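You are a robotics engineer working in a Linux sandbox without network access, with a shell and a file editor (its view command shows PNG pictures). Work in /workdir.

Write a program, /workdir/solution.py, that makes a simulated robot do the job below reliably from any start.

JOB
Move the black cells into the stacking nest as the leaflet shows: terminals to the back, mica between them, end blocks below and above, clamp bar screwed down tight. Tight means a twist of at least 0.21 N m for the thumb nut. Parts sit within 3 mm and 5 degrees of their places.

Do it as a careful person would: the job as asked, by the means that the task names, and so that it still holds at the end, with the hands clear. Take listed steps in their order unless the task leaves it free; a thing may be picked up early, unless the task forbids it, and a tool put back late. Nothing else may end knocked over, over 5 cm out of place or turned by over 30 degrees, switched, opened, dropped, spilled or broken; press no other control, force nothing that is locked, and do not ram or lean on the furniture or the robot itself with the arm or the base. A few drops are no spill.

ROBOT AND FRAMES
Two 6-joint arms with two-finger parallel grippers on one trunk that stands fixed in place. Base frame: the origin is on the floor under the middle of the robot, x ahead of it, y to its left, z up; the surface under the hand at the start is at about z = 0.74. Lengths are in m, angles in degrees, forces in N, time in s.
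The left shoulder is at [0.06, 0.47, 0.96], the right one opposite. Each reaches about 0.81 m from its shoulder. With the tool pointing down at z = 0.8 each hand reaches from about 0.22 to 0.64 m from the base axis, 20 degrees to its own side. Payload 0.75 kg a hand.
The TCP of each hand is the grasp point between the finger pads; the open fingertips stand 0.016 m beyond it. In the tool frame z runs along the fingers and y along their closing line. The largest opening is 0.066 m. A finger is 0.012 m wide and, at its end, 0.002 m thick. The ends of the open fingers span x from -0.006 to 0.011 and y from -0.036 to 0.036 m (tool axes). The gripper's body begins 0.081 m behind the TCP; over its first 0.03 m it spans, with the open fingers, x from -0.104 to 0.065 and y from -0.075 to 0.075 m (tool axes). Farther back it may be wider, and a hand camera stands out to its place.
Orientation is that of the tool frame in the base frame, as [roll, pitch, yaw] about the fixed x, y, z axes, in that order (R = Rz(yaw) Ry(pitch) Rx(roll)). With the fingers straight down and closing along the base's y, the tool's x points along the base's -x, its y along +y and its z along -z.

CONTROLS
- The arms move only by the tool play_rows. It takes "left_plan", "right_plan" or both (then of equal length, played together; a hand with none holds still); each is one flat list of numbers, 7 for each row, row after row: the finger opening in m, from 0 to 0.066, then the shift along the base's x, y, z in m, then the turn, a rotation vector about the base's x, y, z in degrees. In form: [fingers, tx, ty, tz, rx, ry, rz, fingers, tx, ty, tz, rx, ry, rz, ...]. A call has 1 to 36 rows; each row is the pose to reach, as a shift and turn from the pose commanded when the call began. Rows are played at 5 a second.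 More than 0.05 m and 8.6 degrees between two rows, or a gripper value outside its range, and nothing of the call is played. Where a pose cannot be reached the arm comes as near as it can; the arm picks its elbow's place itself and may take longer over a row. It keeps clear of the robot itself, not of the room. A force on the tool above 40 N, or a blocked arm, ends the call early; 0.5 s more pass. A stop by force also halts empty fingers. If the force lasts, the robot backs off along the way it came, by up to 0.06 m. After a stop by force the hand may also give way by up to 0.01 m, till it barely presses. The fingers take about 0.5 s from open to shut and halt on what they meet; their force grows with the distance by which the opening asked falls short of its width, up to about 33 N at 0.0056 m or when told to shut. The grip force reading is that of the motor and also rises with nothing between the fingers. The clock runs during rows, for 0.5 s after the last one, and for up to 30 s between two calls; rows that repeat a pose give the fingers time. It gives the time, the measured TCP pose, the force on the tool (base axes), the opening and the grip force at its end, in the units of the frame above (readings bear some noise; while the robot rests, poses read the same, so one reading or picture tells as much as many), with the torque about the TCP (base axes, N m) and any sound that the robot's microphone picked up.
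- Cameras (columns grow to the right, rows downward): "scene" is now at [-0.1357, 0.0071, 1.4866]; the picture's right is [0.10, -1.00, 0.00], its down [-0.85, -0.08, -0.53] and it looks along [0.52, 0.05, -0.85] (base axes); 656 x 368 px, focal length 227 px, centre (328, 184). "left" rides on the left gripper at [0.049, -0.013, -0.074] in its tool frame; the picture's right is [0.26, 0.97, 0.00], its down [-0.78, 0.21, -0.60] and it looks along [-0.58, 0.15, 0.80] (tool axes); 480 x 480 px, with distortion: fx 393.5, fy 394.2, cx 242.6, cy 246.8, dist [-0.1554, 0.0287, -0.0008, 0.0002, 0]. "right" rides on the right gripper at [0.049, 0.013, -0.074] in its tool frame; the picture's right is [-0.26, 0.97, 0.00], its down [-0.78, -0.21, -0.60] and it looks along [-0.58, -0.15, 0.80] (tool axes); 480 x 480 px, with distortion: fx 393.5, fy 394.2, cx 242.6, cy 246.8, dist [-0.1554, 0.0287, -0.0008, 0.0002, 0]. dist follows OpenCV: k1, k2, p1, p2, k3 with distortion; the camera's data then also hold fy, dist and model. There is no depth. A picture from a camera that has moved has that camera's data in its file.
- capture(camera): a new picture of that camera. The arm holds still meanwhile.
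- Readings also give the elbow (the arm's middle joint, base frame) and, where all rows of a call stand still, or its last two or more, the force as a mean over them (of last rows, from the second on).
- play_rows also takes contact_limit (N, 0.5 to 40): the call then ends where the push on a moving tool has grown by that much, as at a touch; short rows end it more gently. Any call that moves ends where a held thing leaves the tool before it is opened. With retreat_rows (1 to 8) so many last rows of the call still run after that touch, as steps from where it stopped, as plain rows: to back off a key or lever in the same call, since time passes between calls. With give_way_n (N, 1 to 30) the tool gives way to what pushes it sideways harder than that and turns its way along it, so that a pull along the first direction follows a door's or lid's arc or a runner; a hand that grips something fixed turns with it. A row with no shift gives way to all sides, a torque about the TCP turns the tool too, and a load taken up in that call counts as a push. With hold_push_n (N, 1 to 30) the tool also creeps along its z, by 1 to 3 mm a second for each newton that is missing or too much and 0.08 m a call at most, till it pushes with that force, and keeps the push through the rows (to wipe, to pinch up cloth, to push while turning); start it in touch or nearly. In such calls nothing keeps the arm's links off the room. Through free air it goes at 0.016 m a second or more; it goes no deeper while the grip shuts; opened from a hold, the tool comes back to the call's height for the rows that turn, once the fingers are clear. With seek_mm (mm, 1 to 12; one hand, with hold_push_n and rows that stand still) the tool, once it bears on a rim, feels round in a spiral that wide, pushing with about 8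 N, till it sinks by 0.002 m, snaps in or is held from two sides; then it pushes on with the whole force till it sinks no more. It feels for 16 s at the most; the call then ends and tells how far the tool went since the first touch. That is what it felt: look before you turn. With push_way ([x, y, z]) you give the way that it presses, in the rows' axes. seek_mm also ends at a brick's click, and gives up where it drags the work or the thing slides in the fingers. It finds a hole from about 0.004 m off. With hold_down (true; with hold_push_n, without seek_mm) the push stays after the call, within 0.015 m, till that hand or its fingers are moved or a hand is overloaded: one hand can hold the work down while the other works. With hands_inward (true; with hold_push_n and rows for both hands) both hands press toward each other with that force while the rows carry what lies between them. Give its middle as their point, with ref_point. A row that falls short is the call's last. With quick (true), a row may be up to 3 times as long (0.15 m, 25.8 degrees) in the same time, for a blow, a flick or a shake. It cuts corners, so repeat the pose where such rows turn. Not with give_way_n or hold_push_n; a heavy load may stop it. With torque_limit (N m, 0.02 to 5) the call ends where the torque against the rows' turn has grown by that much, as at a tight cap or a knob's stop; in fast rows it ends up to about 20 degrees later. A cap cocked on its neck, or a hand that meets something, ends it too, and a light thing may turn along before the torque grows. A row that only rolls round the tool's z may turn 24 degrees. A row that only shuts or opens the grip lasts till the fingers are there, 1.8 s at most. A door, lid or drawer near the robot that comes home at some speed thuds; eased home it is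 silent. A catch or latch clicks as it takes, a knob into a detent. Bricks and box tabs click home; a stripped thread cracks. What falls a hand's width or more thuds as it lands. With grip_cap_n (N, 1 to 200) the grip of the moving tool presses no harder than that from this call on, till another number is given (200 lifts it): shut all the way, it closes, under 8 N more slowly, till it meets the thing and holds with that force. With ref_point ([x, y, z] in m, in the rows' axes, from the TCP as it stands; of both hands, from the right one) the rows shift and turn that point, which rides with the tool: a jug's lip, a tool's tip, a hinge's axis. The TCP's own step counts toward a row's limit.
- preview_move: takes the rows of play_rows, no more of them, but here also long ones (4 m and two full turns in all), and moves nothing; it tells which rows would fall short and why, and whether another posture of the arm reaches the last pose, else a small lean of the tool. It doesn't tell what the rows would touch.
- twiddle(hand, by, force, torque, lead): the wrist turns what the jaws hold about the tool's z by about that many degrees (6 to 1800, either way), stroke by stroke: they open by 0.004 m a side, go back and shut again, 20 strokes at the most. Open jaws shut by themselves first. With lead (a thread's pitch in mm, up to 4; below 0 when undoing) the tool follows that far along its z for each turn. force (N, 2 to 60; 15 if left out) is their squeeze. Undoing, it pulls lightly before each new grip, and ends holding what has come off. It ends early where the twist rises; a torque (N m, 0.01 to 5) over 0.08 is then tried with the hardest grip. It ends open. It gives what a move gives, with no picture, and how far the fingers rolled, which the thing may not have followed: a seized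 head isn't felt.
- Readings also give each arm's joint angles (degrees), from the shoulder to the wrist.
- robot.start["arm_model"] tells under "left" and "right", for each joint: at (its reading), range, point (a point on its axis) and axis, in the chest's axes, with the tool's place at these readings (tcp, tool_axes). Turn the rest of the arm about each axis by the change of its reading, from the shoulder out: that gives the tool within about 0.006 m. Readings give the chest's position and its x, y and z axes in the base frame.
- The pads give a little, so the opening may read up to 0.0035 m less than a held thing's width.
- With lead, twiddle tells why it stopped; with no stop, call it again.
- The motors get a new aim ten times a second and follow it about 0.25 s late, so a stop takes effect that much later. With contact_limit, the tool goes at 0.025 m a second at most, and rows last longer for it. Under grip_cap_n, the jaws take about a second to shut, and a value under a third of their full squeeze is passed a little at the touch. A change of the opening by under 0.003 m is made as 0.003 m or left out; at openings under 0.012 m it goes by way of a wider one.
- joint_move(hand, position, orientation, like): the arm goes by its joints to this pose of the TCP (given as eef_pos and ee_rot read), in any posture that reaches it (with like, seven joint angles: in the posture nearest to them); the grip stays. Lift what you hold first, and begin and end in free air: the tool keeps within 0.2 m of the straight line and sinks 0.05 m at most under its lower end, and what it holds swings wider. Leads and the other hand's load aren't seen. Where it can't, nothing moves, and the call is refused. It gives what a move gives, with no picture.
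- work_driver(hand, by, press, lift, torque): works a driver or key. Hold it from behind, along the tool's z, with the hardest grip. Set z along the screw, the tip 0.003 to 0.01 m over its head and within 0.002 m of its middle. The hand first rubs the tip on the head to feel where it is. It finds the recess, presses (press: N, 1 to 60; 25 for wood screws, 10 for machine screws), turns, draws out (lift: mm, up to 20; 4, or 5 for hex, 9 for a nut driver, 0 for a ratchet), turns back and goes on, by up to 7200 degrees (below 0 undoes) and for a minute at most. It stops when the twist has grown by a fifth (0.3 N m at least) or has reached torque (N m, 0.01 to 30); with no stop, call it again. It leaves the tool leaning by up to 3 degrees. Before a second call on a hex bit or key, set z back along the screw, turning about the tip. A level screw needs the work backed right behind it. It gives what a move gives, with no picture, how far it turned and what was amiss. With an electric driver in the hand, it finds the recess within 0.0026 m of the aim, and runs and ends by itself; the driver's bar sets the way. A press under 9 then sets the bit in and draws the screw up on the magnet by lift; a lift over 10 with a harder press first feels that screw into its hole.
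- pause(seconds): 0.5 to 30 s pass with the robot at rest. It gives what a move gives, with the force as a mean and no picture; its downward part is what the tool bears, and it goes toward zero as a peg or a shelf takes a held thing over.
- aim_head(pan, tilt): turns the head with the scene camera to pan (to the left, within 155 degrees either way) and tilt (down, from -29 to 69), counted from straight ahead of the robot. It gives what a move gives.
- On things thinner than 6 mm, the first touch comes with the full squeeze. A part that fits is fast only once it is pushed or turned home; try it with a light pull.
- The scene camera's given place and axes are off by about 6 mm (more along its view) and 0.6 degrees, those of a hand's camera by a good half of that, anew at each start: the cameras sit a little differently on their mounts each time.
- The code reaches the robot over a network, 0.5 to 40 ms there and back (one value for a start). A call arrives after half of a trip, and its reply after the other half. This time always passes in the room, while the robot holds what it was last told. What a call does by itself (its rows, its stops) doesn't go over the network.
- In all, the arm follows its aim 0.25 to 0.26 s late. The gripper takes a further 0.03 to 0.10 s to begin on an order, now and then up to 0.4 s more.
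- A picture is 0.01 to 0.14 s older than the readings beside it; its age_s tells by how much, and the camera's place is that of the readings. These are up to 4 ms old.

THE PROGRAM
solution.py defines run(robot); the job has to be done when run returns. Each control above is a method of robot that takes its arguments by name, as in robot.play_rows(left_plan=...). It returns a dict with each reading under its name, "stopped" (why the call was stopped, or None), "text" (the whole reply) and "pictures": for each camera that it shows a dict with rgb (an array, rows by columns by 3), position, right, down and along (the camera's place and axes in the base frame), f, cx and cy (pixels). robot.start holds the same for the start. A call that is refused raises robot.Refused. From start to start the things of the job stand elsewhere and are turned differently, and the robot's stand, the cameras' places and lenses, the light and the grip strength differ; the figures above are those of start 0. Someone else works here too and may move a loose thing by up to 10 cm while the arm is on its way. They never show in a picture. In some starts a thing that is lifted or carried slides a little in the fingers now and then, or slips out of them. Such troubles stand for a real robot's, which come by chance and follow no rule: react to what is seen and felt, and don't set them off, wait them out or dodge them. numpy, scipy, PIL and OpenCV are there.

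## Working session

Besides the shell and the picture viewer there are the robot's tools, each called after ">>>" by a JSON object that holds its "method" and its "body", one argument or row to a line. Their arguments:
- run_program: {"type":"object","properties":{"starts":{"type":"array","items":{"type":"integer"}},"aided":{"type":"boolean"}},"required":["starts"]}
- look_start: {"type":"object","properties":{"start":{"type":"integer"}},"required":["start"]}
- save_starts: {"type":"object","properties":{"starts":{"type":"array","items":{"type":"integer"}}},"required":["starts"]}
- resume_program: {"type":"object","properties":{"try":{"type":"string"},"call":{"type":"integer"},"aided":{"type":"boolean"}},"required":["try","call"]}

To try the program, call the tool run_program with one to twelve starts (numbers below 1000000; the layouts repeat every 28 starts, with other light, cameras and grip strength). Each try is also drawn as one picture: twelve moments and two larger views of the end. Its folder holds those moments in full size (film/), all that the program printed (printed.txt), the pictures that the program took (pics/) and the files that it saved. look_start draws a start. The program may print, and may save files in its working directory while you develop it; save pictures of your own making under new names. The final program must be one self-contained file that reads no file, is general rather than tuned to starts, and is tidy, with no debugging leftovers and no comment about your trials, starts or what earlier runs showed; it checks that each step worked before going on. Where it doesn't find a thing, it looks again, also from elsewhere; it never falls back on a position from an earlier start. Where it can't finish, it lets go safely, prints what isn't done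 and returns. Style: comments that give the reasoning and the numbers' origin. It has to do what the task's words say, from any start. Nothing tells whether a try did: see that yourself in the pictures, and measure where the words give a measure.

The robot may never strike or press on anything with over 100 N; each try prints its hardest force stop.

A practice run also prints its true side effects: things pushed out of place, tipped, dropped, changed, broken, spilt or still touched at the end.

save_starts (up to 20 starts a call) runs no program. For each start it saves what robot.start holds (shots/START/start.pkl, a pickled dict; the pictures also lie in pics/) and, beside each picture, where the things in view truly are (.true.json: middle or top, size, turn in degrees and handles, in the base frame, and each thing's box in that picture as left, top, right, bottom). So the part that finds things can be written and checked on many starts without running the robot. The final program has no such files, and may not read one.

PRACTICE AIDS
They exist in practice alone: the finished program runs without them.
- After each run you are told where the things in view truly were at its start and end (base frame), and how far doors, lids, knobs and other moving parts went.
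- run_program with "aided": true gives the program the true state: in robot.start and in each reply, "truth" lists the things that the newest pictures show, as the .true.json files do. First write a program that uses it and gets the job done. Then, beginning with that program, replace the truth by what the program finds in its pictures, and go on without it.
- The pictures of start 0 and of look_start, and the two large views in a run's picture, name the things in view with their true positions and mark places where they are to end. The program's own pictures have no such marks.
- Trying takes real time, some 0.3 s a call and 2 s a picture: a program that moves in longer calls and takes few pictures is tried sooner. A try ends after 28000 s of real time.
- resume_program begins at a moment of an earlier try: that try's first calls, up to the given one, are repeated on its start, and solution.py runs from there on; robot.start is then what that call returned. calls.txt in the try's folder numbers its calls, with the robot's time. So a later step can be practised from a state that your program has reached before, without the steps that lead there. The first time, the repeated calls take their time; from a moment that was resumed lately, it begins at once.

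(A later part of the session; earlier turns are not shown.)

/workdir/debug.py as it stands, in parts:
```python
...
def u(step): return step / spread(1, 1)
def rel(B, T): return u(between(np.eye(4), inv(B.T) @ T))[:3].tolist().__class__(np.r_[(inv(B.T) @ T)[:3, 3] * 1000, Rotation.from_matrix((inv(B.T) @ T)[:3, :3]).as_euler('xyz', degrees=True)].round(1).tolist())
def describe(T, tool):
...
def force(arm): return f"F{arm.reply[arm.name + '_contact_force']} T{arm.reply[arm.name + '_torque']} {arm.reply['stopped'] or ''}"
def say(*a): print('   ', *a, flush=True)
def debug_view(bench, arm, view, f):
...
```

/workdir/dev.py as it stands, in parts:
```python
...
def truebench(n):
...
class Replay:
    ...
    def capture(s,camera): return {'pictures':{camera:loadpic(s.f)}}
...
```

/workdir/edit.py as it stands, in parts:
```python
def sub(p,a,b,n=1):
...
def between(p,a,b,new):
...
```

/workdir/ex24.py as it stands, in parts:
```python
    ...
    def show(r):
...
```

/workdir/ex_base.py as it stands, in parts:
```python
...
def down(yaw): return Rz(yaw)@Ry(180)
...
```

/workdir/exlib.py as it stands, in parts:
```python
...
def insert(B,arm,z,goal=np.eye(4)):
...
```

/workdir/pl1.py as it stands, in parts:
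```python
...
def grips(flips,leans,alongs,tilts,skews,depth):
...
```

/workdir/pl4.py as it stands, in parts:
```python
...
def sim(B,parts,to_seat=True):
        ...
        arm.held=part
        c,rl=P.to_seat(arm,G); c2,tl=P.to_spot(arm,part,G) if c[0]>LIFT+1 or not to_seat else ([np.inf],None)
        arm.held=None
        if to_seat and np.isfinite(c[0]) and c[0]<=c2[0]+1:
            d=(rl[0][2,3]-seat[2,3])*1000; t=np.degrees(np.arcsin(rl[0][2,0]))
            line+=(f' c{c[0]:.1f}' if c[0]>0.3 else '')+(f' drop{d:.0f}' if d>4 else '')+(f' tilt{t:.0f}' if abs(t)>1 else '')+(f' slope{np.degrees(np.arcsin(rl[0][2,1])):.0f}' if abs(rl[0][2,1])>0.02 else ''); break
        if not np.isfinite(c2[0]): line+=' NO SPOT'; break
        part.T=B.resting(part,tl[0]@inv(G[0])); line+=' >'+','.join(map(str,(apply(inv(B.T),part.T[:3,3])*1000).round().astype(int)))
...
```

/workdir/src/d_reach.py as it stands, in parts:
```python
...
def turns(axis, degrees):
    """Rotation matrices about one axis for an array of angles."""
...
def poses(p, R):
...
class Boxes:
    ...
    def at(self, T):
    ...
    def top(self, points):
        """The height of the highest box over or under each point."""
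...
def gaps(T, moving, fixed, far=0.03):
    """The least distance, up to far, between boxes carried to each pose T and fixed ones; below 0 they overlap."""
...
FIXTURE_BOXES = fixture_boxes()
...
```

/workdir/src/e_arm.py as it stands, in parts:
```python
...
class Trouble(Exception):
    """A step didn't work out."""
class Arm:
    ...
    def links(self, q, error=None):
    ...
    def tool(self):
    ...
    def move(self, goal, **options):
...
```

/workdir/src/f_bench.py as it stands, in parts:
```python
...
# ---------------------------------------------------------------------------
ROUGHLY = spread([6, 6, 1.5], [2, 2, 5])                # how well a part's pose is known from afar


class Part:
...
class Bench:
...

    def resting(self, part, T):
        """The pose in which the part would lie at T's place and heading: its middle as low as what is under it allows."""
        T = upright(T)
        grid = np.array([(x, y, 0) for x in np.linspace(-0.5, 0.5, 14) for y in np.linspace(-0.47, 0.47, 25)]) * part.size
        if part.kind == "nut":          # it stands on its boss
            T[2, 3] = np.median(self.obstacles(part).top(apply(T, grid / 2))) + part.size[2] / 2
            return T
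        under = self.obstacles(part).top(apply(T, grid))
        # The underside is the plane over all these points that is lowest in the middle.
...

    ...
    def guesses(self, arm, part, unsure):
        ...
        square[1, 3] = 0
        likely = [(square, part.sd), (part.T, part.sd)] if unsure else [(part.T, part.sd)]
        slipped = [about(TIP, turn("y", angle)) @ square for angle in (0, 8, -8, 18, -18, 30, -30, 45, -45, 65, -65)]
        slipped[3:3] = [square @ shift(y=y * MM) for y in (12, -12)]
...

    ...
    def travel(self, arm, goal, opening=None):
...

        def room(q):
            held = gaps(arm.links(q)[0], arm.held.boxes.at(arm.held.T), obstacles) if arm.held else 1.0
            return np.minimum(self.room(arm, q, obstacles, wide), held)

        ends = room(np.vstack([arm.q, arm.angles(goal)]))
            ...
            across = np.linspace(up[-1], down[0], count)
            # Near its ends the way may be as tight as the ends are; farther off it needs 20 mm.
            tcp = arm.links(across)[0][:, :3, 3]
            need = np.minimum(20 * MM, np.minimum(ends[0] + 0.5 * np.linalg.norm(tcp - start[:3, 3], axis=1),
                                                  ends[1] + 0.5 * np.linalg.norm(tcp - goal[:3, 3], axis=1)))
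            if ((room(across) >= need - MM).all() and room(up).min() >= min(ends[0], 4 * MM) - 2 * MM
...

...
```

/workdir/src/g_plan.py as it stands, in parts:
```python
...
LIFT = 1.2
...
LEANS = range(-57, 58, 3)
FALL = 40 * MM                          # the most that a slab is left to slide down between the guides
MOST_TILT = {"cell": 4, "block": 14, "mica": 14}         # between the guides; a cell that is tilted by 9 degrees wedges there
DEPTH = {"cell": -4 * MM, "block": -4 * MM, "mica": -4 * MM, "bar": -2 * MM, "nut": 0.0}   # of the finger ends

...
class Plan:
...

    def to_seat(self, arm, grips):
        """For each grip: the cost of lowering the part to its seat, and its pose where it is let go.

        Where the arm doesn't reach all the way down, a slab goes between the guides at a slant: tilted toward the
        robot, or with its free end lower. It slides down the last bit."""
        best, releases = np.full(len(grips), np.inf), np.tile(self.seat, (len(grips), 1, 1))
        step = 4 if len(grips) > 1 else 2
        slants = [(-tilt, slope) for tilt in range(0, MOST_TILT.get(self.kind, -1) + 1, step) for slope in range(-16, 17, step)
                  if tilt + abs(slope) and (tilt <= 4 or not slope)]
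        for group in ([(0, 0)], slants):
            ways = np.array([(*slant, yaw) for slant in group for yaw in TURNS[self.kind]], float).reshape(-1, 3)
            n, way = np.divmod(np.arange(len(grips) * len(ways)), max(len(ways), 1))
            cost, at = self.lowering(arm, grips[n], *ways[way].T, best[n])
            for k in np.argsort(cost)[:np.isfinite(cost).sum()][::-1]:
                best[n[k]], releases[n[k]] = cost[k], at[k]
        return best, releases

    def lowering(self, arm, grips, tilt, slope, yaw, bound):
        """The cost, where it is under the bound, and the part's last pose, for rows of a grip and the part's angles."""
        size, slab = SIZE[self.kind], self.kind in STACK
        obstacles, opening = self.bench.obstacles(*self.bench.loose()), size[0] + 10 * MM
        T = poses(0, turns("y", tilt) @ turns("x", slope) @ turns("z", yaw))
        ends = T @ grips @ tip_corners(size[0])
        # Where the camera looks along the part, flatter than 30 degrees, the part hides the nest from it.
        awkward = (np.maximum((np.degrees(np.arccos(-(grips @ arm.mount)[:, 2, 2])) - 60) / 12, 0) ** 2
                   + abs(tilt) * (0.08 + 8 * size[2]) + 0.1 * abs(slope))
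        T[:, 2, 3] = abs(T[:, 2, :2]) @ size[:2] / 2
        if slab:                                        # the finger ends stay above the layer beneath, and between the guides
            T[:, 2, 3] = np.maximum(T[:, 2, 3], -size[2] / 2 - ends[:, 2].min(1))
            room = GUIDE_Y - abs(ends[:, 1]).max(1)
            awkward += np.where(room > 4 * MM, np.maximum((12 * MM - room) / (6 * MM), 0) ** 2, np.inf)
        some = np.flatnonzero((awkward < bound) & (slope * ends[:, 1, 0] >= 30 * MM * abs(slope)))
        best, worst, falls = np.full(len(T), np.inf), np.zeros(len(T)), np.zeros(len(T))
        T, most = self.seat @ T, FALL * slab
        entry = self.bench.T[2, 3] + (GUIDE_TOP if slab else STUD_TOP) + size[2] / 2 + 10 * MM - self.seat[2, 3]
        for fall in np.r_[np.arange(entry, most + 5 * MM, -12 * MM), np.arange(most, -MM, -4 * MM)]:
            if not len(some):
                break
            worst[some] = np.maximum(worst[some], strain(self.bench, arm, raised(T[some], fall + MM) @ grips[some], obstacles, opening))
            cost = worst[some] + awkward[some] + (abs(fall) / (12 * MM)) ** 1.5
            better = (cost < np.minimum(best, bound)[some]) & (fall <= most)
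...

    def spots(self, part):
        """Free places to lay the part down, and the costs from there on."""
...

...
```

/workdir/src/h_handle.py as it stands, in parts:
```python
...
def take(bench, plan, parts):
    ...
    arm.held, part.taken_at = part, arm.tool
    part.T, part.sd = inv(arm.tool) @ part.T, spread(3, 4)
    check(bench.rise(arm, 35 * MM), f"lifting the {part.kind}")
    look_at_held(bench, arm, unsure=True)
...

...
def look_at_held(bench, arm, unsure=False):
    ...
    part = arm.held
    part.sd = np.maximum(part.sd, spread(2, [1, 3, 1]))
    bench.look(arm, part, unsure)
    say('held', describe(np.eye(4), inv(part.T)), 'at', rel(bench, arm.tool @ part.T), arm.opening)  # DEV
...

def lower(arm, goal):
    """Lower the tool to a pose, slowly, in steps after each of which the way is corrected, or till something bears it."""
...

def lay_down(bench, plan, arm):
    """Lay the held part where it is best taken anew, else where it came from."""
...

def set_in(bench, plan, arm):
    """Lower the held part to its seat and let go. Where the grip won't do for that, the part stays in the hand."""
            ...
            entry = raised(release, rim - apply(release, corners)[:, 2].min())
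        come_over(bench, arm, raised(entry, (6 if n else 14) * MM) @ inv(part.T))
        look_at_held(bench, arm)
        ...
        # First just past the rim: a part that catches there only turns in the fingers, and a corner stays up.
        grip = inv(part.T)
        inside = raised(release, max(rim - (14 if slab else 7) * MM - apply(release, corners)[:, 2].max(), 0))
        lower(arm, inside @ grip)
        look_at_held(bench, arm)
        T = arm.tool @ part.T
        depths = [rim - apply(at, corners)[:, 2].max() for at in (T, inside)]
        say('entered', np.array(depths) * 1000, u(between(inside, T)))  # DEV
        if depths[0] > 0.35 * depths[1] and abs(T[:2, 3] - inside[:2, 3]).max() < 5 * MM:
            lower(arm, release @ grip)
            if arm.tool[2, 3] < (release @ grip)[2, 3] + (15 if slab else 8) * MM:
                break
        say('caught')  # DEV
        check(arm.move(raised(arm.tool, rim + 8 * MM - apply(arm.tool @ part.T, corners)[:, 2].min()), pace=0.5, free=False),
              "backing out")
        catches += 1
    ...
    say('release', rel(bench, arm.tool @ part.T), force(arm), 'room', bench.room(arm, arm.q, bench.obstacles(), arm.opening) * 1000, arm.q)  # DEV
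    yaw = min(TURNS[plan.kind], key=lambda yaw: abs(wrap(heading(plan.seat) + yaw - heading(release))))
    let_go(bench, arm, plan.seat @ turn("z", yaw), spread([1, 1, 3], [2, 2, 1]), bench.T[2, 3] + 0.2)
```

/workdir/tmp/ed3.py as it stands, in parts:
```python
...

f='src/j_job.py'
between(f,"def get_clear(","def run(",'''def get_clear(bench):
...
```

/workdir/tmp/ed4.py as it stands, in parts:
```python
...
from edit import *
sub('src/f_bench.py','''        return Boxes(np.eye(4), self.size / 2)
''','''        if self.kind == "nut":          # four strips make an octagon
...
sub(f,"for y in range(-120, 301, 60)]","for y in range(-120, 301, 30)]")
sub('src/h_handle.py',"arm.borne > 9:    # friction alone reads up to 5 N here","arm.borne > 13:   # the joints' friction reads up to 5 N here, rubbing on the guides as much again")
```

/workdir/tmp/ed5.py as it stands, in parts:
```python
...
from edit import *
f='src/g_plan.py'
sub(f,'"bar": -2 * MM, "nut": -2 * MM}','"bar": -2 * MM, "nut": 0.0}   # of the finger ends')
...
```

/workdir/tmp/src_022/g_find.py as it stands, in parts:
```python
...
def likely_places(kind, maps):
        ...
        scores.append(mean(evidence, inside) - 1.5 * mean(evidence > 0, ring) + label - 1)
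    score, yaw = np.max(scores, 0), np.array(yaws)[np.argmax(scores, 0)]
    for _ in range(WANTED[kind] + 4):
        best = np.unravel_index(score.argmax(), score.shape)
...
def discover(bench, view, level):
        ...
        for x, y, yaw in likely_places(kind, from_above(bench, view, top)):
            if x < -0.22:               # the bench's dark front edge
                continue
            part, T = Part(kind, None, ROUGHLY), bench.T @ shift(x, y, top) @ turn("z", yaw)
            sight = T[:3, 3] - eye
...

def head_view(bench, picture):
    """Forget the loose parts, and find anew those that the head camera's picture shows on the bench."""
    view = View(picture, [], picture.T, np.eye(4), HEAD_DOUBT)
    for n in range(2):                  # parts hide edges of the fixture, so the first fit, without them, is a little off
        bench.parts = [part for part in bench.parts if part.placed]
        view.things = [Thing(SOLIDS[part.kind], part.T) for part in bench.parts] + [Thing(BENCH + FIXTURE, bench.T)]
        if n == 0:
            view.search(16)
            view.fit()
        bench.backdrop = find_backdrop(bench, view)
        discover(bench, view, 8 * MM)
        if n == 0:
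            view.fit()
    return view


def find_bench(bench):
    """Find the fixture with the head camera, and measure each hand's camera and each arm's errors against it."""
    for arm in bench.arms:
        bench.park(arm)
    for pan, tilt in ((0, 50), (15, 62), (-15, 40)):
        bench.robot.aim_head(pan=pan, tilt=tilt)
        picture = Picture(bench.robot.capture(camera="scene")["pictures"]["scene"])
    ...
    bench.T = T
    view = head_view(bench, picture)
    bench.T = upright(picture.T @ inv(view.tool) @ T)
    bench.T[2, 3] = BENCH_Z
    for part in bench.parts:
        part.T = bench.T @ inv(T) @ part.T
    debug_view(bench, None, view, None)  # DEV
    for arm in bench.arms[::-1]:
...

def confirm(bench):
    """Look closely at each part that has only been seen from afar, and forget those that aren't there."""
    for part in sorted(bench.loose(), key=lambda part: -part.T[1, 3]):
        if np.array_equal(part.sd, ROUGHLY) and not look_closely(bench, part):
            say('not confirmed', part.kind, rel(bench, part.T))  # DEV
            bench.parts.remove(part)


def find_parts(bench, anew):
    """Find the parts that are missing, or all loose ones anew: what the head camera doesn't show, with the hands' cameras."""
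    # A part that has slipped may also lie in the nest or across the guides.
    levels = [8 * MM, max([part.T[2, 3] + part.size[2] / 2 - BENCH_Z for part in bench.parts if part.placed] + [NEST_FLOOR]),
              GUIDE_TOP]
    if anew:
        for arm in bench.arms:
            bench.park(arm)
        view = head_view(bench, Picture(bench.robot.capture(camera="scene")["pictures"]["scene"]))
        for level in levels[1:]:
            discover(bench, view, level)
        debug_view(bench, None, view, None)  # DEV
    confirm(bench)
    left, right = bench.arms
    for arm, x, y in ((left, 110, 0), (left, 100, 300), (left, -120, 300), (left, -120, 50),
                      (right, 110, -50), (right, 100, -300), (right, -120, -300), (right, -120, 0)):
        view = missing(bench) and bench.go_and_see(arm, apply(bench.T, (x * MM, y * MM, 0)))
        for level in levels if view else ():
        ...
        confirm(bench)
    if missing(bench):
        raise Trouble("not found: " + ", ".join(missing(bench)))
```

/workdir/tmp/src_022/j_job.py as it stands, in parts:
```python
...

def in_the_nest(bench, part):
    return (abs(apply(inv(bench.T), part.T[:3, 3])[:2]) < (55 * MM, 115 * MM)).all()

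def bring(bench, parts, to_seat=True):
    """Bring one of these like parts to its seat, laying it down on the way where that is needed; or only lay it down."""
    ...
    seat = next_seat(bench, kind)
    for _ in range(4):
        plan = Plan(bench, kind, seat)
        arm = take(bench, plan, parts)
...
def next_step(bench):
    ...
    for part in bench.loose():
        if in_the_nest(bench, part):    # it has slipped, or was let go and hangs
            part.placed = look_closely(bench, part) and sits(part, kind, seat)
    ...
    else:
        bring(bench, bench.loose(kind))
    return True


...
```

```bash
cd /workdir && cp -r src tmp/src_026 && cat > e1.py <<'E'
from edit import *
# ---- plan
sub('src/g_plan.py','''FALL = 40 * MM                          # the most that a slab is left to slide down between the guides
MOST_TILT = {"cell": 4, "block": 14, "mica": 14}         # between the guides; a cell that is tilted by 9 degrees wedges there
''','''FALL = 56 * MM                          # the most that a slab is left to slide down between the guides
# A slab's greatest tilt about its long axis, at the guides' rim and low down. A thick slab gets
# wider as it tilts: a block then catches on the rim, and a cell wedges from 9 degrees on.
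MOST_TILT = {"cell": (0, 4), "block": (0, 10), "mica": (14, 14)}
''')
between('src/g_plan.py','    def to_seat(self, arm, grips):','    def spots(self, part):','''    def to_seat(self, arm, grips):
        """For each grip: the cost of lowering the part to its seat, its angles on the way, and the height where it is let go.

        Where the arm doesn't reach all the way down, a slab goes between the guides at a slant, which leans the hand
        toward its shoulder: tilted, or sloping along its length. It slides down the last bit."""
        best, angles, falls = np.full(len(grips), np.inf), np.zeros((len(grips), 5)), np.zeros(len(grips))
        slopes, shares = ((0, 8, 16), (0, 0.5, 1)) if len(grips) > 1 else (range(-8, 17, 4), (0, 0.25, 0.5, 0.75, 1))
        slants = [(-share * MOST_TILT[self.kind][0], -arm.side * high, -share * MOST_TILT[self.kind][1], -arm.side * low)
                  for share in shares for low, high in itertools.combinations_with_replacement(slopes, 2) if self.kind in STACK]
        for group in ([(0, 0, 0, 0)], slants):
            ways = np.array([(*slant, yaw) for slant in group for yaw in TURNS[self.kind]], float).reshape(-1, 5)
            n, way = np.divmod(np.arange(len(grips) * len(ways)), max(len(ways), 1))
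            cost, fall = self.lowering(arm, grips[n], ways[way], best[n])
            for k in np.argsort(cost)[:np.isfinite(cost).sum()][::-1]:
                best[n[k]], angles[n[k]], falls[n[k]] = cost[k], ways[way[k]], fall[k]
        return best, angles, falls

    def over_seat(self, angles, height):
        """The part's poses at a height over its seat, for rows of tilt and slope at the rim, the same low down, and yaw."""
        angles = np.atleast_2d(angles)
        share = np.clip((self.seat[2, 3] + height - BENCH_Z - 70 * MM) / (50 * MM), 0, 1)
        tilt, slope = (share * angles[:, :2] + (1 - share) * angles[:, 2:4]).T
        return self.seat @ poses((0, 0, height), turns("x", slope) @ turns("y", tilt) @ turns("z", angles[:, 4]))

    def lowering(self, arm, grips, angles, bound):
        """The cost, where it is under the bound, and the part's last height, for rows of a grip and the part's angles."""
        size, slab = SIZE[self.kind], self.kind in STACK
        obstacles, opening = self.bench.obstacles(*self.bench.loose()), size[0] + 10 * MM
        # Where the camera looks flatter than 30 degrees, the part hides the nest from it.
        sight = (self.over_seat(angles, 1.0) @ grips @ arm.mount)[:, 2, 2]
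        awkward = (np.maximum((np.degrees(np.arccos(-sight)) - 60) / 16, 0) ** 2
                   + abs(angles[:, :4]) @ (0.04, 0.03, 0.04 + 8 * size[2], 0.05))
        best, worst, falls = np.full(len(grips), np.inf), np.zeros(len(grips)), np.zeros(len(grips))
        some, most = np.flatnonzero(awkward < bound), FALL * slab
        entry = self.bench.T[2, 3] + (GUIDE_TOP if slab else STUD_TOP) + size[2] / 2 + 10 * MM - self.seat[2, 3]
        for height in np.r_[np.arange(entry, most + 5 * MM, -12 * MM), np.arange(most, -MM, -4 * MM)] + MM:
            if not len(some):
                break
            T = self.over_seat(angles[some], height)
            ends = inv(self.seat) @ T @ grips[some] @ tip_corners(size[0])
            lift, squeeze = np.zeros((2, len(some)))
            if slab:                    # corners and finger ends stay above the layer beneath, the fingers between the guides
                lowest = np.minimum(height - abs(T[:, 2, :3]) @ size / 2, ends[:, 2].min(1))
                lift, room = np.maximum(MM - size[2] / 2 - lowest, 0), GUIDE_Y - abs(ends[:, 1]).max(1)
                squeeze = np.where(room > 4 * MM, np.maximum((12 * MM - room) / (6 * MM), 0) ** 2, np.inf)
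            T[:, 2, 3] += lift
            # A hand that rubs on a guide is worse than some more millimetres of sliding.
            worst[some] = np.maximum(worst[some], 2.5 * strain(self.bench, arm, T @ grips[some], obstacles, opening) + squeeze)
            fall = (height + lift - MM) / (25 * MM)
            cost = worst[some] + awkward[some] + fall + fall ** 2
            better = (cost < np.minimum(best, bound)[some]) & (height < most + 2 * MM)
            best[some[better]], falls[some[better]] = cost[better], (height + lift)[better]
            some = some[(worst[some] + awkward[some] < np.minimum(best, bound)[some]) & (lift < MM / 10)]
        return best, falls

''')
# ---- handling
between('src/h_handle.py','def lower(arm, goal):','def lay_down(','''def lower(arm, *way):
    """Lower the tool slowly through these poses, the way being corrected at each, or till something bears it."""
    for goal in way + way[-1:] * 2:
        if arm.tool[2, 3] > goal[2, 3] + 2.5 * MM:
            stopped = arm.move(goal, pace=0.4, free=False)
            say('  lower', u(between(goal, arm.tool)), force(arm))  # DEV
            if stopped or arm.borne > 13:   # the joints' friction reads up to 5 N here, rubbing on the guides as much again
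                break


''')
between('src/h_handle.py','def set_in(bench, plan, arm):',"        come_over(bench, arm, raised(entry,",'''def set_in(bench, plan, arm, tries):
    """Lower the held part to its seat and let go. Where the grip won't do for that, the part stays in the hand.

    The more tries there have been, the more readily a poor grip is put up with."""
    part, slab = arm.held, plan.kind in STACK
    rim = bench.T[2, 3] + (GUIDE_TOP if slab else STUD_TOP)
    corners = np.array(list(itertools.product((-0.5, 0.5), (-0.5, 0.5), (-0.5,)))) * part.size
    # The guides' flare takes up 3 mm; the holes of bar and nuts have less than 1 mm to spare.
    within = (1.2, 1.2, 0.7) if slab else (0.6, 0.6, 0.35 if plan.kind == "bar" else 180)
    planned, catches = None, 0
    for n in range(12):
        if planned is None or (abs(between(planned, inv(part.T)) / spread(2.5, 2)) > 1).any():
            planned = inv(part.T)
            (cost,), (angles,), (fall,) = plan.to_seat(arm, planned[None])
            say('to seat', round(cost, 1), angles, 'fall', round(fall * 1000))  # DEV
            if cost == np.inf or cost > LIFT + 1 and cost > plan.to_spot(arm, part, planned[None])[0][0] + 1 + tries:
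                return
            entry = plan.over_seat(angles, 1.0)[0]
            entry = raised(entry, rim - apply(entry, corners)[:, 2].min())
''')
between('src/h_handle.py',"        grip = inv(part.T)\n","        say('caught')",'''        grip = inv(part.T)
        height = max(entry[2, 3] - plan.seat[2, 3] - np.ptp(apply(entry, corners)[:, 2]) - (14 if slab else 7) * MM, fall)
        inside = plan.over_seat(angles, height)[0]
        lower(arm, inside @ grip)
        look_at_held(bench, arm)
        T = arm.tool @ part.T
        depths = [rim - apply(at, corners)[:, 2].max() for at in (T, inside)]
        say('entered', np.array(depths) * 1000, u(between(inside, T)))  # DEV
        if depths[0] > 0.35 * depths[1] and abs(T[:2, 3] - inside[:2, 3]).max() < 5 * MM:
            way = [plan.over_seat(angles, h)[0] @ grip for h in np.linspace(height, fall, int((height - fall) / 0.04) + 2)[1:]]
            lower(arm, *way)
            if arm.tool[2, 3] < way[-1][2, 3] + (15 if slab else 8) * MM:
                break
''')
sub('src/h_handle.py','''    yaw = min(TURNS[plan.kind], key=lambda yaw: abs(wrap(heading(plan.seat) + yaw - heading(release))))
    let_go(bench, arm, plan.seat @ turn("z", yaw),''','''    let_go(bench, arm, plan.seat @ turn("z", angles[4]),''')
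sub('src/h_handle.py','''    part.sd = np.maximum(part.sd, spread(2, [1, 3, 1]))
''','')
# ---- bench
sub('src/f_bench.py','''        likely = [(square, part.sd), (part.T, part.sd)] if unsure else [(part.T, part.sd)]
''','''        likely = ([(square, spread(3, 4)), (part.T, spread(3, 4))] if unsure
                  else [(part.T, spread(0.3, 0.25)), (part.T, spread(2, [1, 3, 1]))])
''')
sub('src/h_handle.py','''    part.T, part.sd = inv(arm.tool) @ part.T, spread(3, 4)
''','''    part.T = inv(arm.tool) @ part.T
''')
sub('src/f_bench.py','''            held = gaps(arm.links(q)[0], arm.held.boxes.at(arm.held.T), obstacles) if arm.held else 1.0
            return np.minimum(self.room(arm, q, obstacles, wide), held)
''','''            held = gaps(arm.links(q)[0], arm.held.boxes.at(arm.held.T), obstacles, AMPLE) if arm.held else 1.0
            return np.minimum(self.room(arm, q, obstacles, wide, AMPLE), held)
''')
sub('src/f_bench.py','''farther off it needs 20 mm.''','''farther off it needs ample room.''')
sub('src/f_bench.py','''need = np.minimum(20 * MM, np.minimum(ends[0] + 0.5 * np.linalg.norm(tcp - start[:3, 3], axis=1),
                                                  ends[1] + 0.5 * np.linalg.norm(tcp - goal[:3, 3], axis=1)))''',
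'''need = np.minimum(AMPLE, np.minimum(ends[0] + 0.6 * np.linalg.norm(tcp - start[:3, 3], axis=1),
                                                ends[1] + 0.5 * np.linalg.norm(tcp - goal[:3, 3], axis=1)))''')
sub('src/f_bench.py','''# how well a part's pose is known from afar
''','''# how well a part's pose is known from afar
AMPLE = 36 * MM                                         # room on the way: a stretched arm sags by 20 mm as it sets off
''')
sub('src/f_bench.py','''    def resting(self, part, T):
        """The pose in which the part would lie at T's place and heading: its middle as low as what is under it allows."""
        T = upright(T)
''','''    def in_the_nest(self, part):
        return (abs(apply(inv(self.T), part.T[:3, 3])[:2]) < (55 * MM, 115 * MM)).all()

    def resting(self, part, T):
        """The pose in which the part would lie at T's place and heading: its middle as low as what is under it allows."""
        T, support = upright(T), self.obstacles(part, fixed=False) + FIXTURE_BOXES.at(self.T)
''')
sub('src/f_bench.py','np.median(self.obstacles(part).top(','np.median(support.top(')
sub('src/f_bench.py','under = self.obstacles(part).top(','under = support.top(')
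# ---- finding
sub('src/g_find.py','''    score, yaw = np.max(scores, 0), np.array(yaws)[np.argmax(scores, 0)]
''','''    # Beyond these bounds are the bench's dark front edge and the next table.
    score = np.where((MAP[..., 0] > -0.22) & (abs(MAP[..., 1]) < 0.5), np.max(scores, 0), -1)
    yaw = np.array(yaws)[np.argmax(scores, 0)]
''')
sub('src/g_find.py','''            if x < -0.22:               # the bench's dark front edge
                continue
''','')
between('src/g_find.py','def head_view(bench, picture):','def find_bench(','''def head_view(bench, picture):
    """Fit the head camera's view, and forget the parts that it clearly doesn't show in their places."""
    things = [Thing(SOLIDS[part.kind], part.T) for part in bench.parts]
    view = View(picture, things + [Thing(BENCH + FIXTURE, bench.T)], picture.T, np.eye(4), HEAD_DOUBT)
    view.search(16)
    view.fit()
    for part, thing in list(zip(bench.parts, things)):
        say('  head', part.kind, rel(bench, part.T), thing.matched, thing.seen)  # DEV
        if not bench.in_the_nest(part) and thing.seen > 20 and thing.share < 0.5:
            bench.parts.remove(part)
            view.things.remove(thing)
    return view


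''')
sub('src/g_find.py','''    view = head_view(bench, picture)
    bench.T = upright(''','''    view = head_view(bench, picture)
    for _ in range(2):                  # parts hide edges of the fixture, so the first fit, without them, is a little off
        bench.parts, view.things = [], view.fit().things[-1:]
        bench.backdrop = find_backdrop(bench, view)
        discover(bench, view, 8 * MM)
    bench.T = upright(''')
between('src/g_find.py','def confirm(bench):','    left, right = bench.arms','''def confirm(bench):
    """Look closely at each part that is only roughly known, and forget those that aren't there or are known twice."""
    for part in sorted(bench.loose(), key=lambda part: -part.T[1, 3]):
        if np.array_equal(part.sd, ROUGHLY) and not (
                look_closely(bench, part) and gaps(part.T, part.boxes, bench.obstacles(part, fixed=False))[0] > -6 * MM):
            say('not confirmed', part.kind, rel(bench, part.T))  # DEV
            bench.parts.remove(part)


def find_parts(bench, anew):
    """Find the missing parts, with the hands' cameras what the head camera doesn't show. anew: doubt all that is loose."""
    # A part that has slipped may also lie in the nest or across the guides.
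    levels = [8 * MM, max([part.T[2, 3] + part.size[2] / 2 - BENCH_Z for part in bench.parts if part.placed] + [NEST_FLOOR]),
              GUIDE_TOP]
    if anew:
        for arm in bench.arms:
            bench.park(arm)
        view = head_view(bench, Picture(bench.robot.capture(camera="scene")["pictures"]["scene"]))
        for level in levels:
            discover(bench, view, level)
        for part in bench.loose():
            part.sd = ROUGHLY
        debug_view(bench, None, view, None)  # DEV
    confirm(bench)
''')
sub('src/g_find.py','''    if missing(bench):
        raise Trouble("not found: " + ", ".join(missing(bench)))
''','''    say('missing', missing(bench))  # DEV
''')
# ---- job
between('src/j_job.py','def in_the_nest(','def bring(','')
sub('src/j_job.py','in_the_nest(bench, part):    #','bench.in_the_nest(part):     #')
sub('src/j_job.py','''    for _ in range(4):
        plan = Plan''','''    for tries in range(4):
        plan = Plan''')
sub('src/j_job.py','set_in(bench, plan, arm)','set_in(bench, plan, arm, tries)')
sub('src/j_job.py','''    else:
        bring(bench, bench.loose(kind))
''','''    elif bench.loose(kind):
        bring(bench, bench.loose(kind))
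    else:
        raise Trouble(f"no {kind} is to be found")
''')
sub('src/j_job.py','''                find_bench(bench)
            elif shaken:
                get_clear(bench)
            find_parts(bench, anew=shaken)
''','''                find_bench(bench)
                find_parts(bench, anew=False)
            elif shaken:
                get_clear(bench)
                find_parts(bench, anew=True)
''')
E
cat edit.py; python3 e1.py && python3 - <<'E'
import re
s=open('/workdir/pl4.py').read()
s=s.replace("c,rl=P.to_seat(arm,G);","c,an,fl=P.to_seat(arm,G);")
a=s.index("            d=(rl[0]"); b=s.index("        if not np.isfinite(c2[0])")
s=s[:a]+"""            at=P.over_seat(an[0],fl[0])[0]@G[0]; top=P.over_seat(an[0],B.T[2,3]+0.17-seat[2,3])[0]@G[0]; rm=B.room(arm,arm.angles(at),B.obstacles(*B.loose()),SIZE[kind][0]+.01)[0]*1000
            line+=(f' c{c[0]:.1f}' if c[0]>0.3 else '')+(f' drop{fl[0]*1000:.0f}' if fl[0]>.005 else '')+(' '+','.join(f'{v:.0f}' for v in an[0,:4]+0) if abs(an[0,:4]).max() else '')+(f' rm{rm:.0f}' if rm<8 else '')+(f' B{arm.angles(top)[0,2]:.0f}' if arm.angles(top)[0,2]<26 else ''); break
"""+s[b:]
open('/workdir/pl4.py','w').write(s)
E
(python3 pl4.py 17 & python3 pl4.py 0; wait)
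```

```text
def sub(p,a,b,n=1):
    p='/workdir/'+p; s=open(p).read(); assert s.count(a)>=1,(p,a); assert n is None or s.count(a)==n,(p,a,s.count(a)); open(p,'w').write(s.replace(a,b))
def between(p,a,b,new):
    "replace from the start of a up to the start of b (None: end)"
    p='/workdir/'+p; s=open(p).read(); i=s.index(a); j=len(s) if b is None else s.index(b,i+1); open(p,'w').write(s[:i]+new+s[j:])
== 0 [0.48, 0.05] legs 19 t 117 B[4.2] rL-0a-0 >-185,-120,12 lL21a-42 room6 c1.1 drop9 0,-4,0,-4 rm7 | C[1.7] lL18a-42 c0.7 drop9 0,-8,0,0 | M[3.5] rL-3a-18 >-107,0,14 lL15a-36 c0.5 drop5 0,-8,0,0 | C[1.3] lL-0a18 c0.8 drop9 0,-8,0,0 | M[3.0] rL-0a0 >-185,-120,7 lL-0a18 0,-8,0,0 | C[0.4] lL-6a12 0,-4,0,0 | M[2.5] rL-18a-6 c2.4 drop17 -7,8,-7,0 rm8 B26 | C[0.1] lL-15a-0 | M[1.8] rL-27a6 c1.4 drop13 0,8,0,0 rm8 B24 | C[0.0] lL-15a-0 | M[1.2] rL-39a-12 c0.4 drop7 | C[0.1] lL21a-6 | B[0.6] rL-39a-6 | BAR[0.4] lL-18a0 room6 | N[0.0] lL-0a-0k60 | N[0.0] rL-15a0k78
== 17 [0.53, -0.0] legs 18 t 158 N[2.5] rL48a0k-88 room5 >-185,-60,9 | B[13.1] rL42a54 room6 c9.5 drop17 0,8,-8,0 rm5 B15 | C[10.5] lL40a-45 c9.5 drop29 0,-8,0,-8 rm3 B15 | M[5.5] rL25a-45 c4.7 drop12 -14,8,-14,4 B19 | C[8.0] lL-21a-12 c7.8 drop45 0,-16,-3,0 rm7 B19 | M[3.9] rL18a-18 c3.8 drop25 -14,0,-14,0 rm7 B25 | C[5.1] lL-21a-6 c5.0 drop37 0,-16,0,0 rm6 B23 | M[2.6] rL9a-24 c2.6 drop12 -14,8,-14,0 | C[3.0] lL-21a-6 c2.9 drop21 0,-16,0,0 rm7 B23 | M[2.1] rL-21a0 c1.8 drop12 -7,8,-7,0 | C[2.3] lL-24a-6 c2.2 drop21 0,-16,0,0 rm8 | M[1.5] rL-42a18 c0.7 drop7 rm7 | C[2.5] lL-0a-0 >-97,207,23 lL-42a-12 c0.5 drop5 rm8 | B[1.2] rL-36a-24 c0.3 drop5 | BAR[0.9] rL-36a-30 room7 rm8 | N[0.0] lL-15a-0k12 | N[0.5] rL-45a0k-24
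```

```bash
cd /workdir && python3 - <<'E'
from edit import *
sub('src/g_plan.py','''        awkward = (np.maximum((np.degrees(np.arccos(-sight)) - 60) / 16, 0) ** 2
                   + abs(angles[:, :4]) @ (0.04, 0.03, 0.04 + 8 * size[2], 0.05))
''','''        awkward = (np.clip((np.degrees(np.arccos(-sight)) - 60) / 14, 0, 1.4) ** 2
                   + abs(angles[:, :4]) @ (0.03, 0.02, 0.03 + 8 * size[2], 0.04) + 0.3 * angles[:, :4].any(1))
''')
E
(python3 pl4.py 17 26 & python3 pl4.py 1 23; wait)
```

```text
== 17 [0.53, -0.0] legs 18 t 163 N[2.5] rL48a0k-88 room5 >-185,-60,9 | B[12.6] rL42a54 room6 c9.0 drop17 0,8,-8,0 rm5 B15 | C[10.4] lL40a-45 c9.4 drop29 0,-8,0,-8 rm3 B15 | M[5.5] rL25a-45 c4.8 drop12 -14,8,-14,4 B19 | C[8.1] lL-21a-12 c7.9 drop45 0,-16,-3,0 rm7 B19 | M[3.8] rL9a-24 c3.8 drop25 -14,8,-14,0 | C[5.3] lL-21a-6 c5.2 drop37 0,-16,0,0 rm6 B23 | M[2.5] rL18a18 c2.2 drop10 -10,4,-10,-4 B26 | C[3.1] lL-21a-6 c3.0 drop21 0,-16,0,0 rm7 B23 | M[2.1] rL-21a0 c1.9 drop12 -7,8,-7,0 | C[2.4] lL-24a-6 c2.3 drop21 0,-16,0,0 rm8 | M[1.5] rL-42a18 c0.7 drop7 rm7 | C[2.5] lL-0a-0 >-97,207,23 lL-42a-12 c0.5 drop5 rm8 | B[1.2] rL-39a-18 c0.4 drop9 | BAR[0.9] rL-36a-30 room7 rm8 | N[0.0] lL-15a-0k12 | N[0.5] rL-45a0k-24
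== 1 [0.53, -0.0] legs 17 t 170 B[12.3] rL42a54 c9.0 drop17 0,8,-8,0 rm5 B15 | C[10.4] lL40a-45 c9.4 drop29 0,-8,0,-8 rm3 B15 | M[5.6] rL25a45 c4.8 drop12 -14,8,-14,4 B19 | C[8.1] lL-21a-12 c7.9 drop45 0,-16,-3,0 rm7 B19 | M[3.8] rL9a-24 c3.8 drop25 -14,8,-14,0 | C[5.3] lL-21a-6 c5.2 drop37 0,-16,0,0 rm6 B23 | M[2.5] rL18a-18 c2.2 drop10 -10,4,-10,-4 B26 | C[3.1] lL-21a-6 c3.0 drop21 0,-16,0,0 rm7 B23 | M[2.3] rL-24a-0 c1.7 drop11 -4,8,-4,0 rm7 B24 | C[2.4] lL-24a-6 c2.3 drop21 0,-16,0,0 rm8 | M[1.5] rL-42a18 c0.7 drop7 rm7 | C[2.5] lL-0a-0 >-97,207,23 lL-42a-12 c0.5 drop5 rm8 | B[1.3] rL-36a-24 c0.3 drop5 | BAR[1.6] rL-36a-48 room7 c0.5 rm7 | N[0.0] lL-15a-0k-6 | N[0.2] rL-39a-0k-84
== 26 [0.53, 0.1] legs 24 t 120 N[0.8] lL-30a-0k42 room5 >-185,-90,9 | B[4.9] lL-27a6 >-116,26,18 lL30a48 c0.6 rm7 | C[2.0] lL21a-42 c0.9 drop5 0,-8,0,0 | M[4.1] rL10a-60 >-112,-50,14 lL15a36 c1.1 drop6 -4,-8,-4,0 | C[1.2] lL-0a24 c1.0 drop9 0,-8,0,0 | M[3.5] rL10a-60 >-112,-50,14 lL-3a18 c0.6 0,-8,0,0 | C[0.7] lL-12a6 c0.3 drop5 | M[3.0] rL10a-60 >-112,-50,14 lL-12a6 | C[0.2] lL-18a0 | M[2.3] rL-0a-0 >-140,-210,12 lL-30a-12 drop6 | C[0.1] lL-18a0 | M[1.8] rL-12a-18 >-140,-210,12 lL-30a-6 drop6 | C[0.2] lL21a-0 | B[4.0] rL-40a-60k-7 room7 >-140,-210,16 lL-27a6 | BAR[0.1] lL24a-0 | N[0.0] lL-0a-0 | N[0.2] lL-33a0k-66
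== 23 [0.43, -0.1] legs 23 t 114 N[0.0] rL-15a0 >-185,150,9 | N[0.0] rL-15a0k-78 >-185,210,9 | B[2.1] rL21a-42 c1.2 drop13 0,0,0,-4 | C[2.7] rL-15a-6 >-140,-210,17 rL15a36 c0.7 drop13 | M[0.8] rL9a-30 c0.4 drop9 | C[2.8] lL-3a0 >-145,28,19 rL9a30 | M[0.3] rL3a-18 | C[2.2] lL-0a0 >-97,207,23 rL-12a-6 c0.3 drop5 | M[0.1] rL-0a-0 | C[1.4] lL-0a-0 >-97,207,23 rL-15a0 | M[0.1] rL-0a-0 | C[1.3] lL-0a-0 >-97,207,23 rL-18a0 | M[0.2] rL6a-0 | C[1.0] lL-39a-12 c0.4 | B[0.0] rL-0a0 | BAR[0.0] rL-0a-0 | N[0.0] rL-15a0k6 | N[0.1] rL18a-0k-78
```

```bash
cd /workdir && cat > tmp/pv.py <<'E'
import sys; sys.path.insert(0,'/workdir')
from dev import *
B=truebench(1); arm=B.arms[1]
P=Plan.__new__(Plan); P.bench,P.kind,P.seat=B,'block',next_seat(B,'block')
def show(lean,al,an):
    G=make_grips('block',[180],[lean],[al])[0]; print(describe(np.eye(4),G[0]),an, P.lowering(arm,G,np.array([an],float),np.array([np.inf])))
    for h in (150,125,100,80,60,45,30,15):
        T=P.over_seat(an,h*MM)@G; q=arm.angles(T); print('  ',h,q[0],B.room(arm,q,B.obstacles(*B.loose()),0.062)*1000, strain(B,arm,T,B.obstacles(*B.loose()),0.062))
for l,a in((42,54),(-42,54)):
    G=make_grips('block',[180],[l],[a])[0]; print(l,a,P.to_seat(arm,G))
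show(-42,54,(0,8,-8,0,0)); show(-42,54,(0,16,-8,0,0))
g,e=grips_for('block'); c,an,f=P.to_seat(arm,g)
for k in np.argsort(c)[:14]: print(describe(np.eye(4),g[k]),round(c[k],1),an[k],round(f[k]*1000))
E
python3 tmp/pv.py
```

```text
42 54 (array([9.]), array([[-0. ,  8. , -7.5,  0. ,  0. ]]), array([0.]))
-42 54 (array([inf]), array([[0., 0., 0., 0., 0.]]), array([0.]))
lean-42.0 tilt0.0 yaw180.0 x0.0 al54.0 d-4.0 (0, 8, -8, 0, 0) (array([inf]), array([0.]))
   150 [ 54.   80.2   0.  -23.9 125.9 -45.6] [26.9] [inf]
   125 [ 54.   82.    0.  -23.4 124.3 -44.8] [25.2] [inf]
   100 [ 54.   83.7   0.  -23.  122.7 -43.9] [23.8] [inf]
   80 [ 54.6  85.6   0.  -25.  121.6 -42.7] [18.1] [inf]
   60 [ 55.5  87.8   0.  -28.7 120.8 -41. ] [7.5] [inf]
   45 [ 56.1  89.5   0.  -31.4 120.2 -39.8] [8.2] [inf]
   30 [ 56.2  90.7   0.  -31.7 119.3 -39. ] [8.7] [inf]
   15 [ 56.2  91.8   0.  -31.4 118.4 -38.4] [8.4] [inf]
lean-42.0 tilt0.0 yaw180.0 x0.0 al54.0 d-4.0 (0, 16, -8, 0, 0) (array([inf]), array([0.]))
   150 [ 52.9  78.3   0.  -18.1 121.6 -43.9] [25.4] [inf]
   125 [ 52.9  80.1   0.  -17.8 119.9 -43.3] [17.3] [inf]
   100 [ 52.9  81.9   0.  -17.5 118.2 -42.7] [15.5] [inf]
   80 [ 53.8  84.2   0.  -20.9 118.2 -41.6] [16.7] [inf]
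   60 [ 55.1  87.1   0.  -26.7 119.2 -40.4] [11.1] [inf]
   45 [ 56.1  89.4   0.  -31.1 119.9 -39.6] [7.8] [inf]
   30 [ 56.2  90.7   0.  -31.7 119.3 -39. ] [8.7] [inf]
   15 [ 56.2  91.8   0.  -31.4 118.4 -38.4] [8.4] [inf]
lean42.0 tilt0.0 yaw180.0 x0.0 al54.0 d-4.0 10.1 [  0.   8. -10.   0.   0.] 25
lean42.0 tilt0.0 yaw0.0 x0.0 al-54.0 d-4.0 10.1 [  0.   8. -10.   0. 180.] 25
lean45.0 tilt0.0 yaw180.0 x0.0 al54.0 d-4.0 10.5 [-0.  8. -5.  0.  0.] 37
lean45.0 tilt0.0 yaw0.0 x0.0 al-54.0 d-4.0 10.5 [ -0.   8.  -5.   0. 180.] 37
lean57.0 tilt0.0 yaw180.0 x0.0 al-18.0 d-4.0 inf [0. 0. 0. 0. 0.] 0
lean57.0 tilt0.0 yaw180.0 x0.0 al-12.0 d-4.0 inf [0. 0. 0. 0. 0.] 0
lean57.0 tilt0.0 yaw180.0 x0.0 al-6.0 d-4.0 inf [0. 0. 0. 0. 0.] 0
lean57.0 tilt0.0 yaw180.0 x0.0 al0.0 d-4.0 inf [0. 0. 0. 0. 0.] 0
lean57.0 tilt0.0 yaw180.0 x0.0 al6.0 d-4.0 inf [0. 0. 0. 0. 0.] 0
lean57.0 tilt0.0 yaw180.0 x0.0 al12.0 d-4.0 inf [0. 0. 0. 0. 0.] 0
lean57.0 tilt0.0 yaw180.0 x0.0 al18.0 d-4.0 inf [0. 0. 0. 0. 0.] 0
lean57.0 tilt0.0 yaw180.0 x0.0 al24.0 d-4.0 inf [0. 0. 0. 0. 0.] 0
lean54.0 tilt0.0 yaw180.0 x0.0 al60.0 d-4.0 inf [0. 0. 0. 0. 0.] 0
lean57.0 tilt0.0 yaw180.0 x0.0 al-60.0 d-4.0 inf [0. 0. 0. 0. 0.] 0
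```

```bash
cd /workdir && sed -i '/^for l,a in/,$d' tmp/pv.py && cat >> tmp/pv.py <<'E'
show(42,54,(0,16,-8,0,0)); show(36,48,(0,16,-10,0,0)); show(21,12,(0,16,-10,0,0));show(0,-30,(0,16,-10,0,0))
E
python3 tmp/pv.py
```

```text
lean42.0 tilt0.0 yaw180.0 x0.0 al54.0 d-4.0 (0, 16, -8, 0, 0) (array([inf]), array([0.]))
   150 [ 36.1  67.7  28.   55.1  56.7 -74.2] [30.] [0.1]
   125 [ 36.1  68.9  30.3  57.2  54.7 -77.9] [12.8] [0.]
   100 [ 36.1  70.6  31.8  59.1  53.  -81.2] [1.] [inf]
   80 [ 37.1  72.   31.5  54.5  50.9 -79.8] [2.3] [inf]
   60 [ 38.9  73.7  29.7  45.1  48.9 -75. ] [4.5] [0.7]
   45 [ 40.2  75.5  27.5  37.7  48.4 -71. ] [6.3] [0.5]
   30 [ 40.5  77.1  26.9  36.8  47.4 -71.1] [6.7] [0.6]
   15 [ 40.5  78.7  26.7  37.6  46.3 -72.2] [2.6] [1.8]
lean36.0 tilt0.0 yaw180.0 x0.0 al48.0 d-4.0 (0, 16, -10, 0, 0) (array([inf]), array([0.]))
   150 [ 36.7  69.2  21.8  46.1  61.2 -66.2] [29.1] [0.5]
   125 [ 36.7  69.9  25.3  47.9  58.4 -69.7] [23.] [0.2]
   100 [ 36.7  71.1  27.6  49.7  56.  -72.9] [1.] [inf]
   80 [ 37.9  72.1  28.1  44.9  53.5 -71.8] [-1.2] [inf]
   60 [ 40.   73.5  27.2  35.4  51.3 -67.5] [1.3] [inf]
   45 [ 41.6  75.2  25.5  28.   50.5 -63.9] [4.] [1.]
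   30 [ 41.9  76.7  25.4  27.   49.3 -63.9] [4.6] [1.]
   15 [ 41.9  78.1  25.4  27.6  48.  -64.8] [4.6] [1.2]
lean21.0 tilt0.0 yaw180.0 x0.0 al12.0 d-4.0 (0, 16, -10, 0, 0) (array([inf]), array([0.]))
   150 [ 37.2  73.3   8.3  29.6  75.9 -54.4] [30.] [inf]
   125 [ 37.2  71.4  16.9  30.7  70.2 -57.9] [21.] [1.]
   100 [ 37.2  71.5  21.4  31.6  66.2 -60.4] [-1.] [inf]
   80 [ 38.6  72.3  22.3  26.6  64.1 -58.9] [-3.] [inf]
   60 [ 41.   74.2  20.6  17.6  63.5 -54.8] [-11.3] [inf]
   45 [ 42.8  76.4  18.1  10.9  64.  -51.8] [-11.5] [inf]
   30 [ 43.2  77.7  18.4   9.7  62.7 -51.5] [-12.2] [inf]
   15 [ 43.2  78.7  19.2   9.9  60.9 -51.9] [-12.2] [inf]
lean-0.0 tilt0.0 yaw180.0 x0.0 al-30.0 d-4.0 (0, 16, -10, 0, 0) (array([inf]), array([0.]))
   150 [ 39.4  75.8   0.   12.3  93.8 -48.6] [19.9] [inf]
   125 [ 39.4  78.    0.   12.3  91.6 -49.1] [12.3] [inf]
   100 [ 39.4  80.3   0.   12.3  89.4 -49.6] [1.2] [inf]
   80 [ 40.9  81.7   0.    7.6  88.5 -48.4] [-2.4] [inf]
   60 [ 43.5  83.1   0.   -0.2  88.3 -46.2] [-0.4] [inf]
   45 [ 45.3  84.4   0.   -6.   88.3 -44.8] [2.5] [inf]
   30 [ 45.7  85.7   0.   -7.1  87.3 -44.4] [-5.7] [inf]
   15 [ 45.7  87.1   0.   -7.2  85.9 -44.2] [-6.4] [inf]
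```

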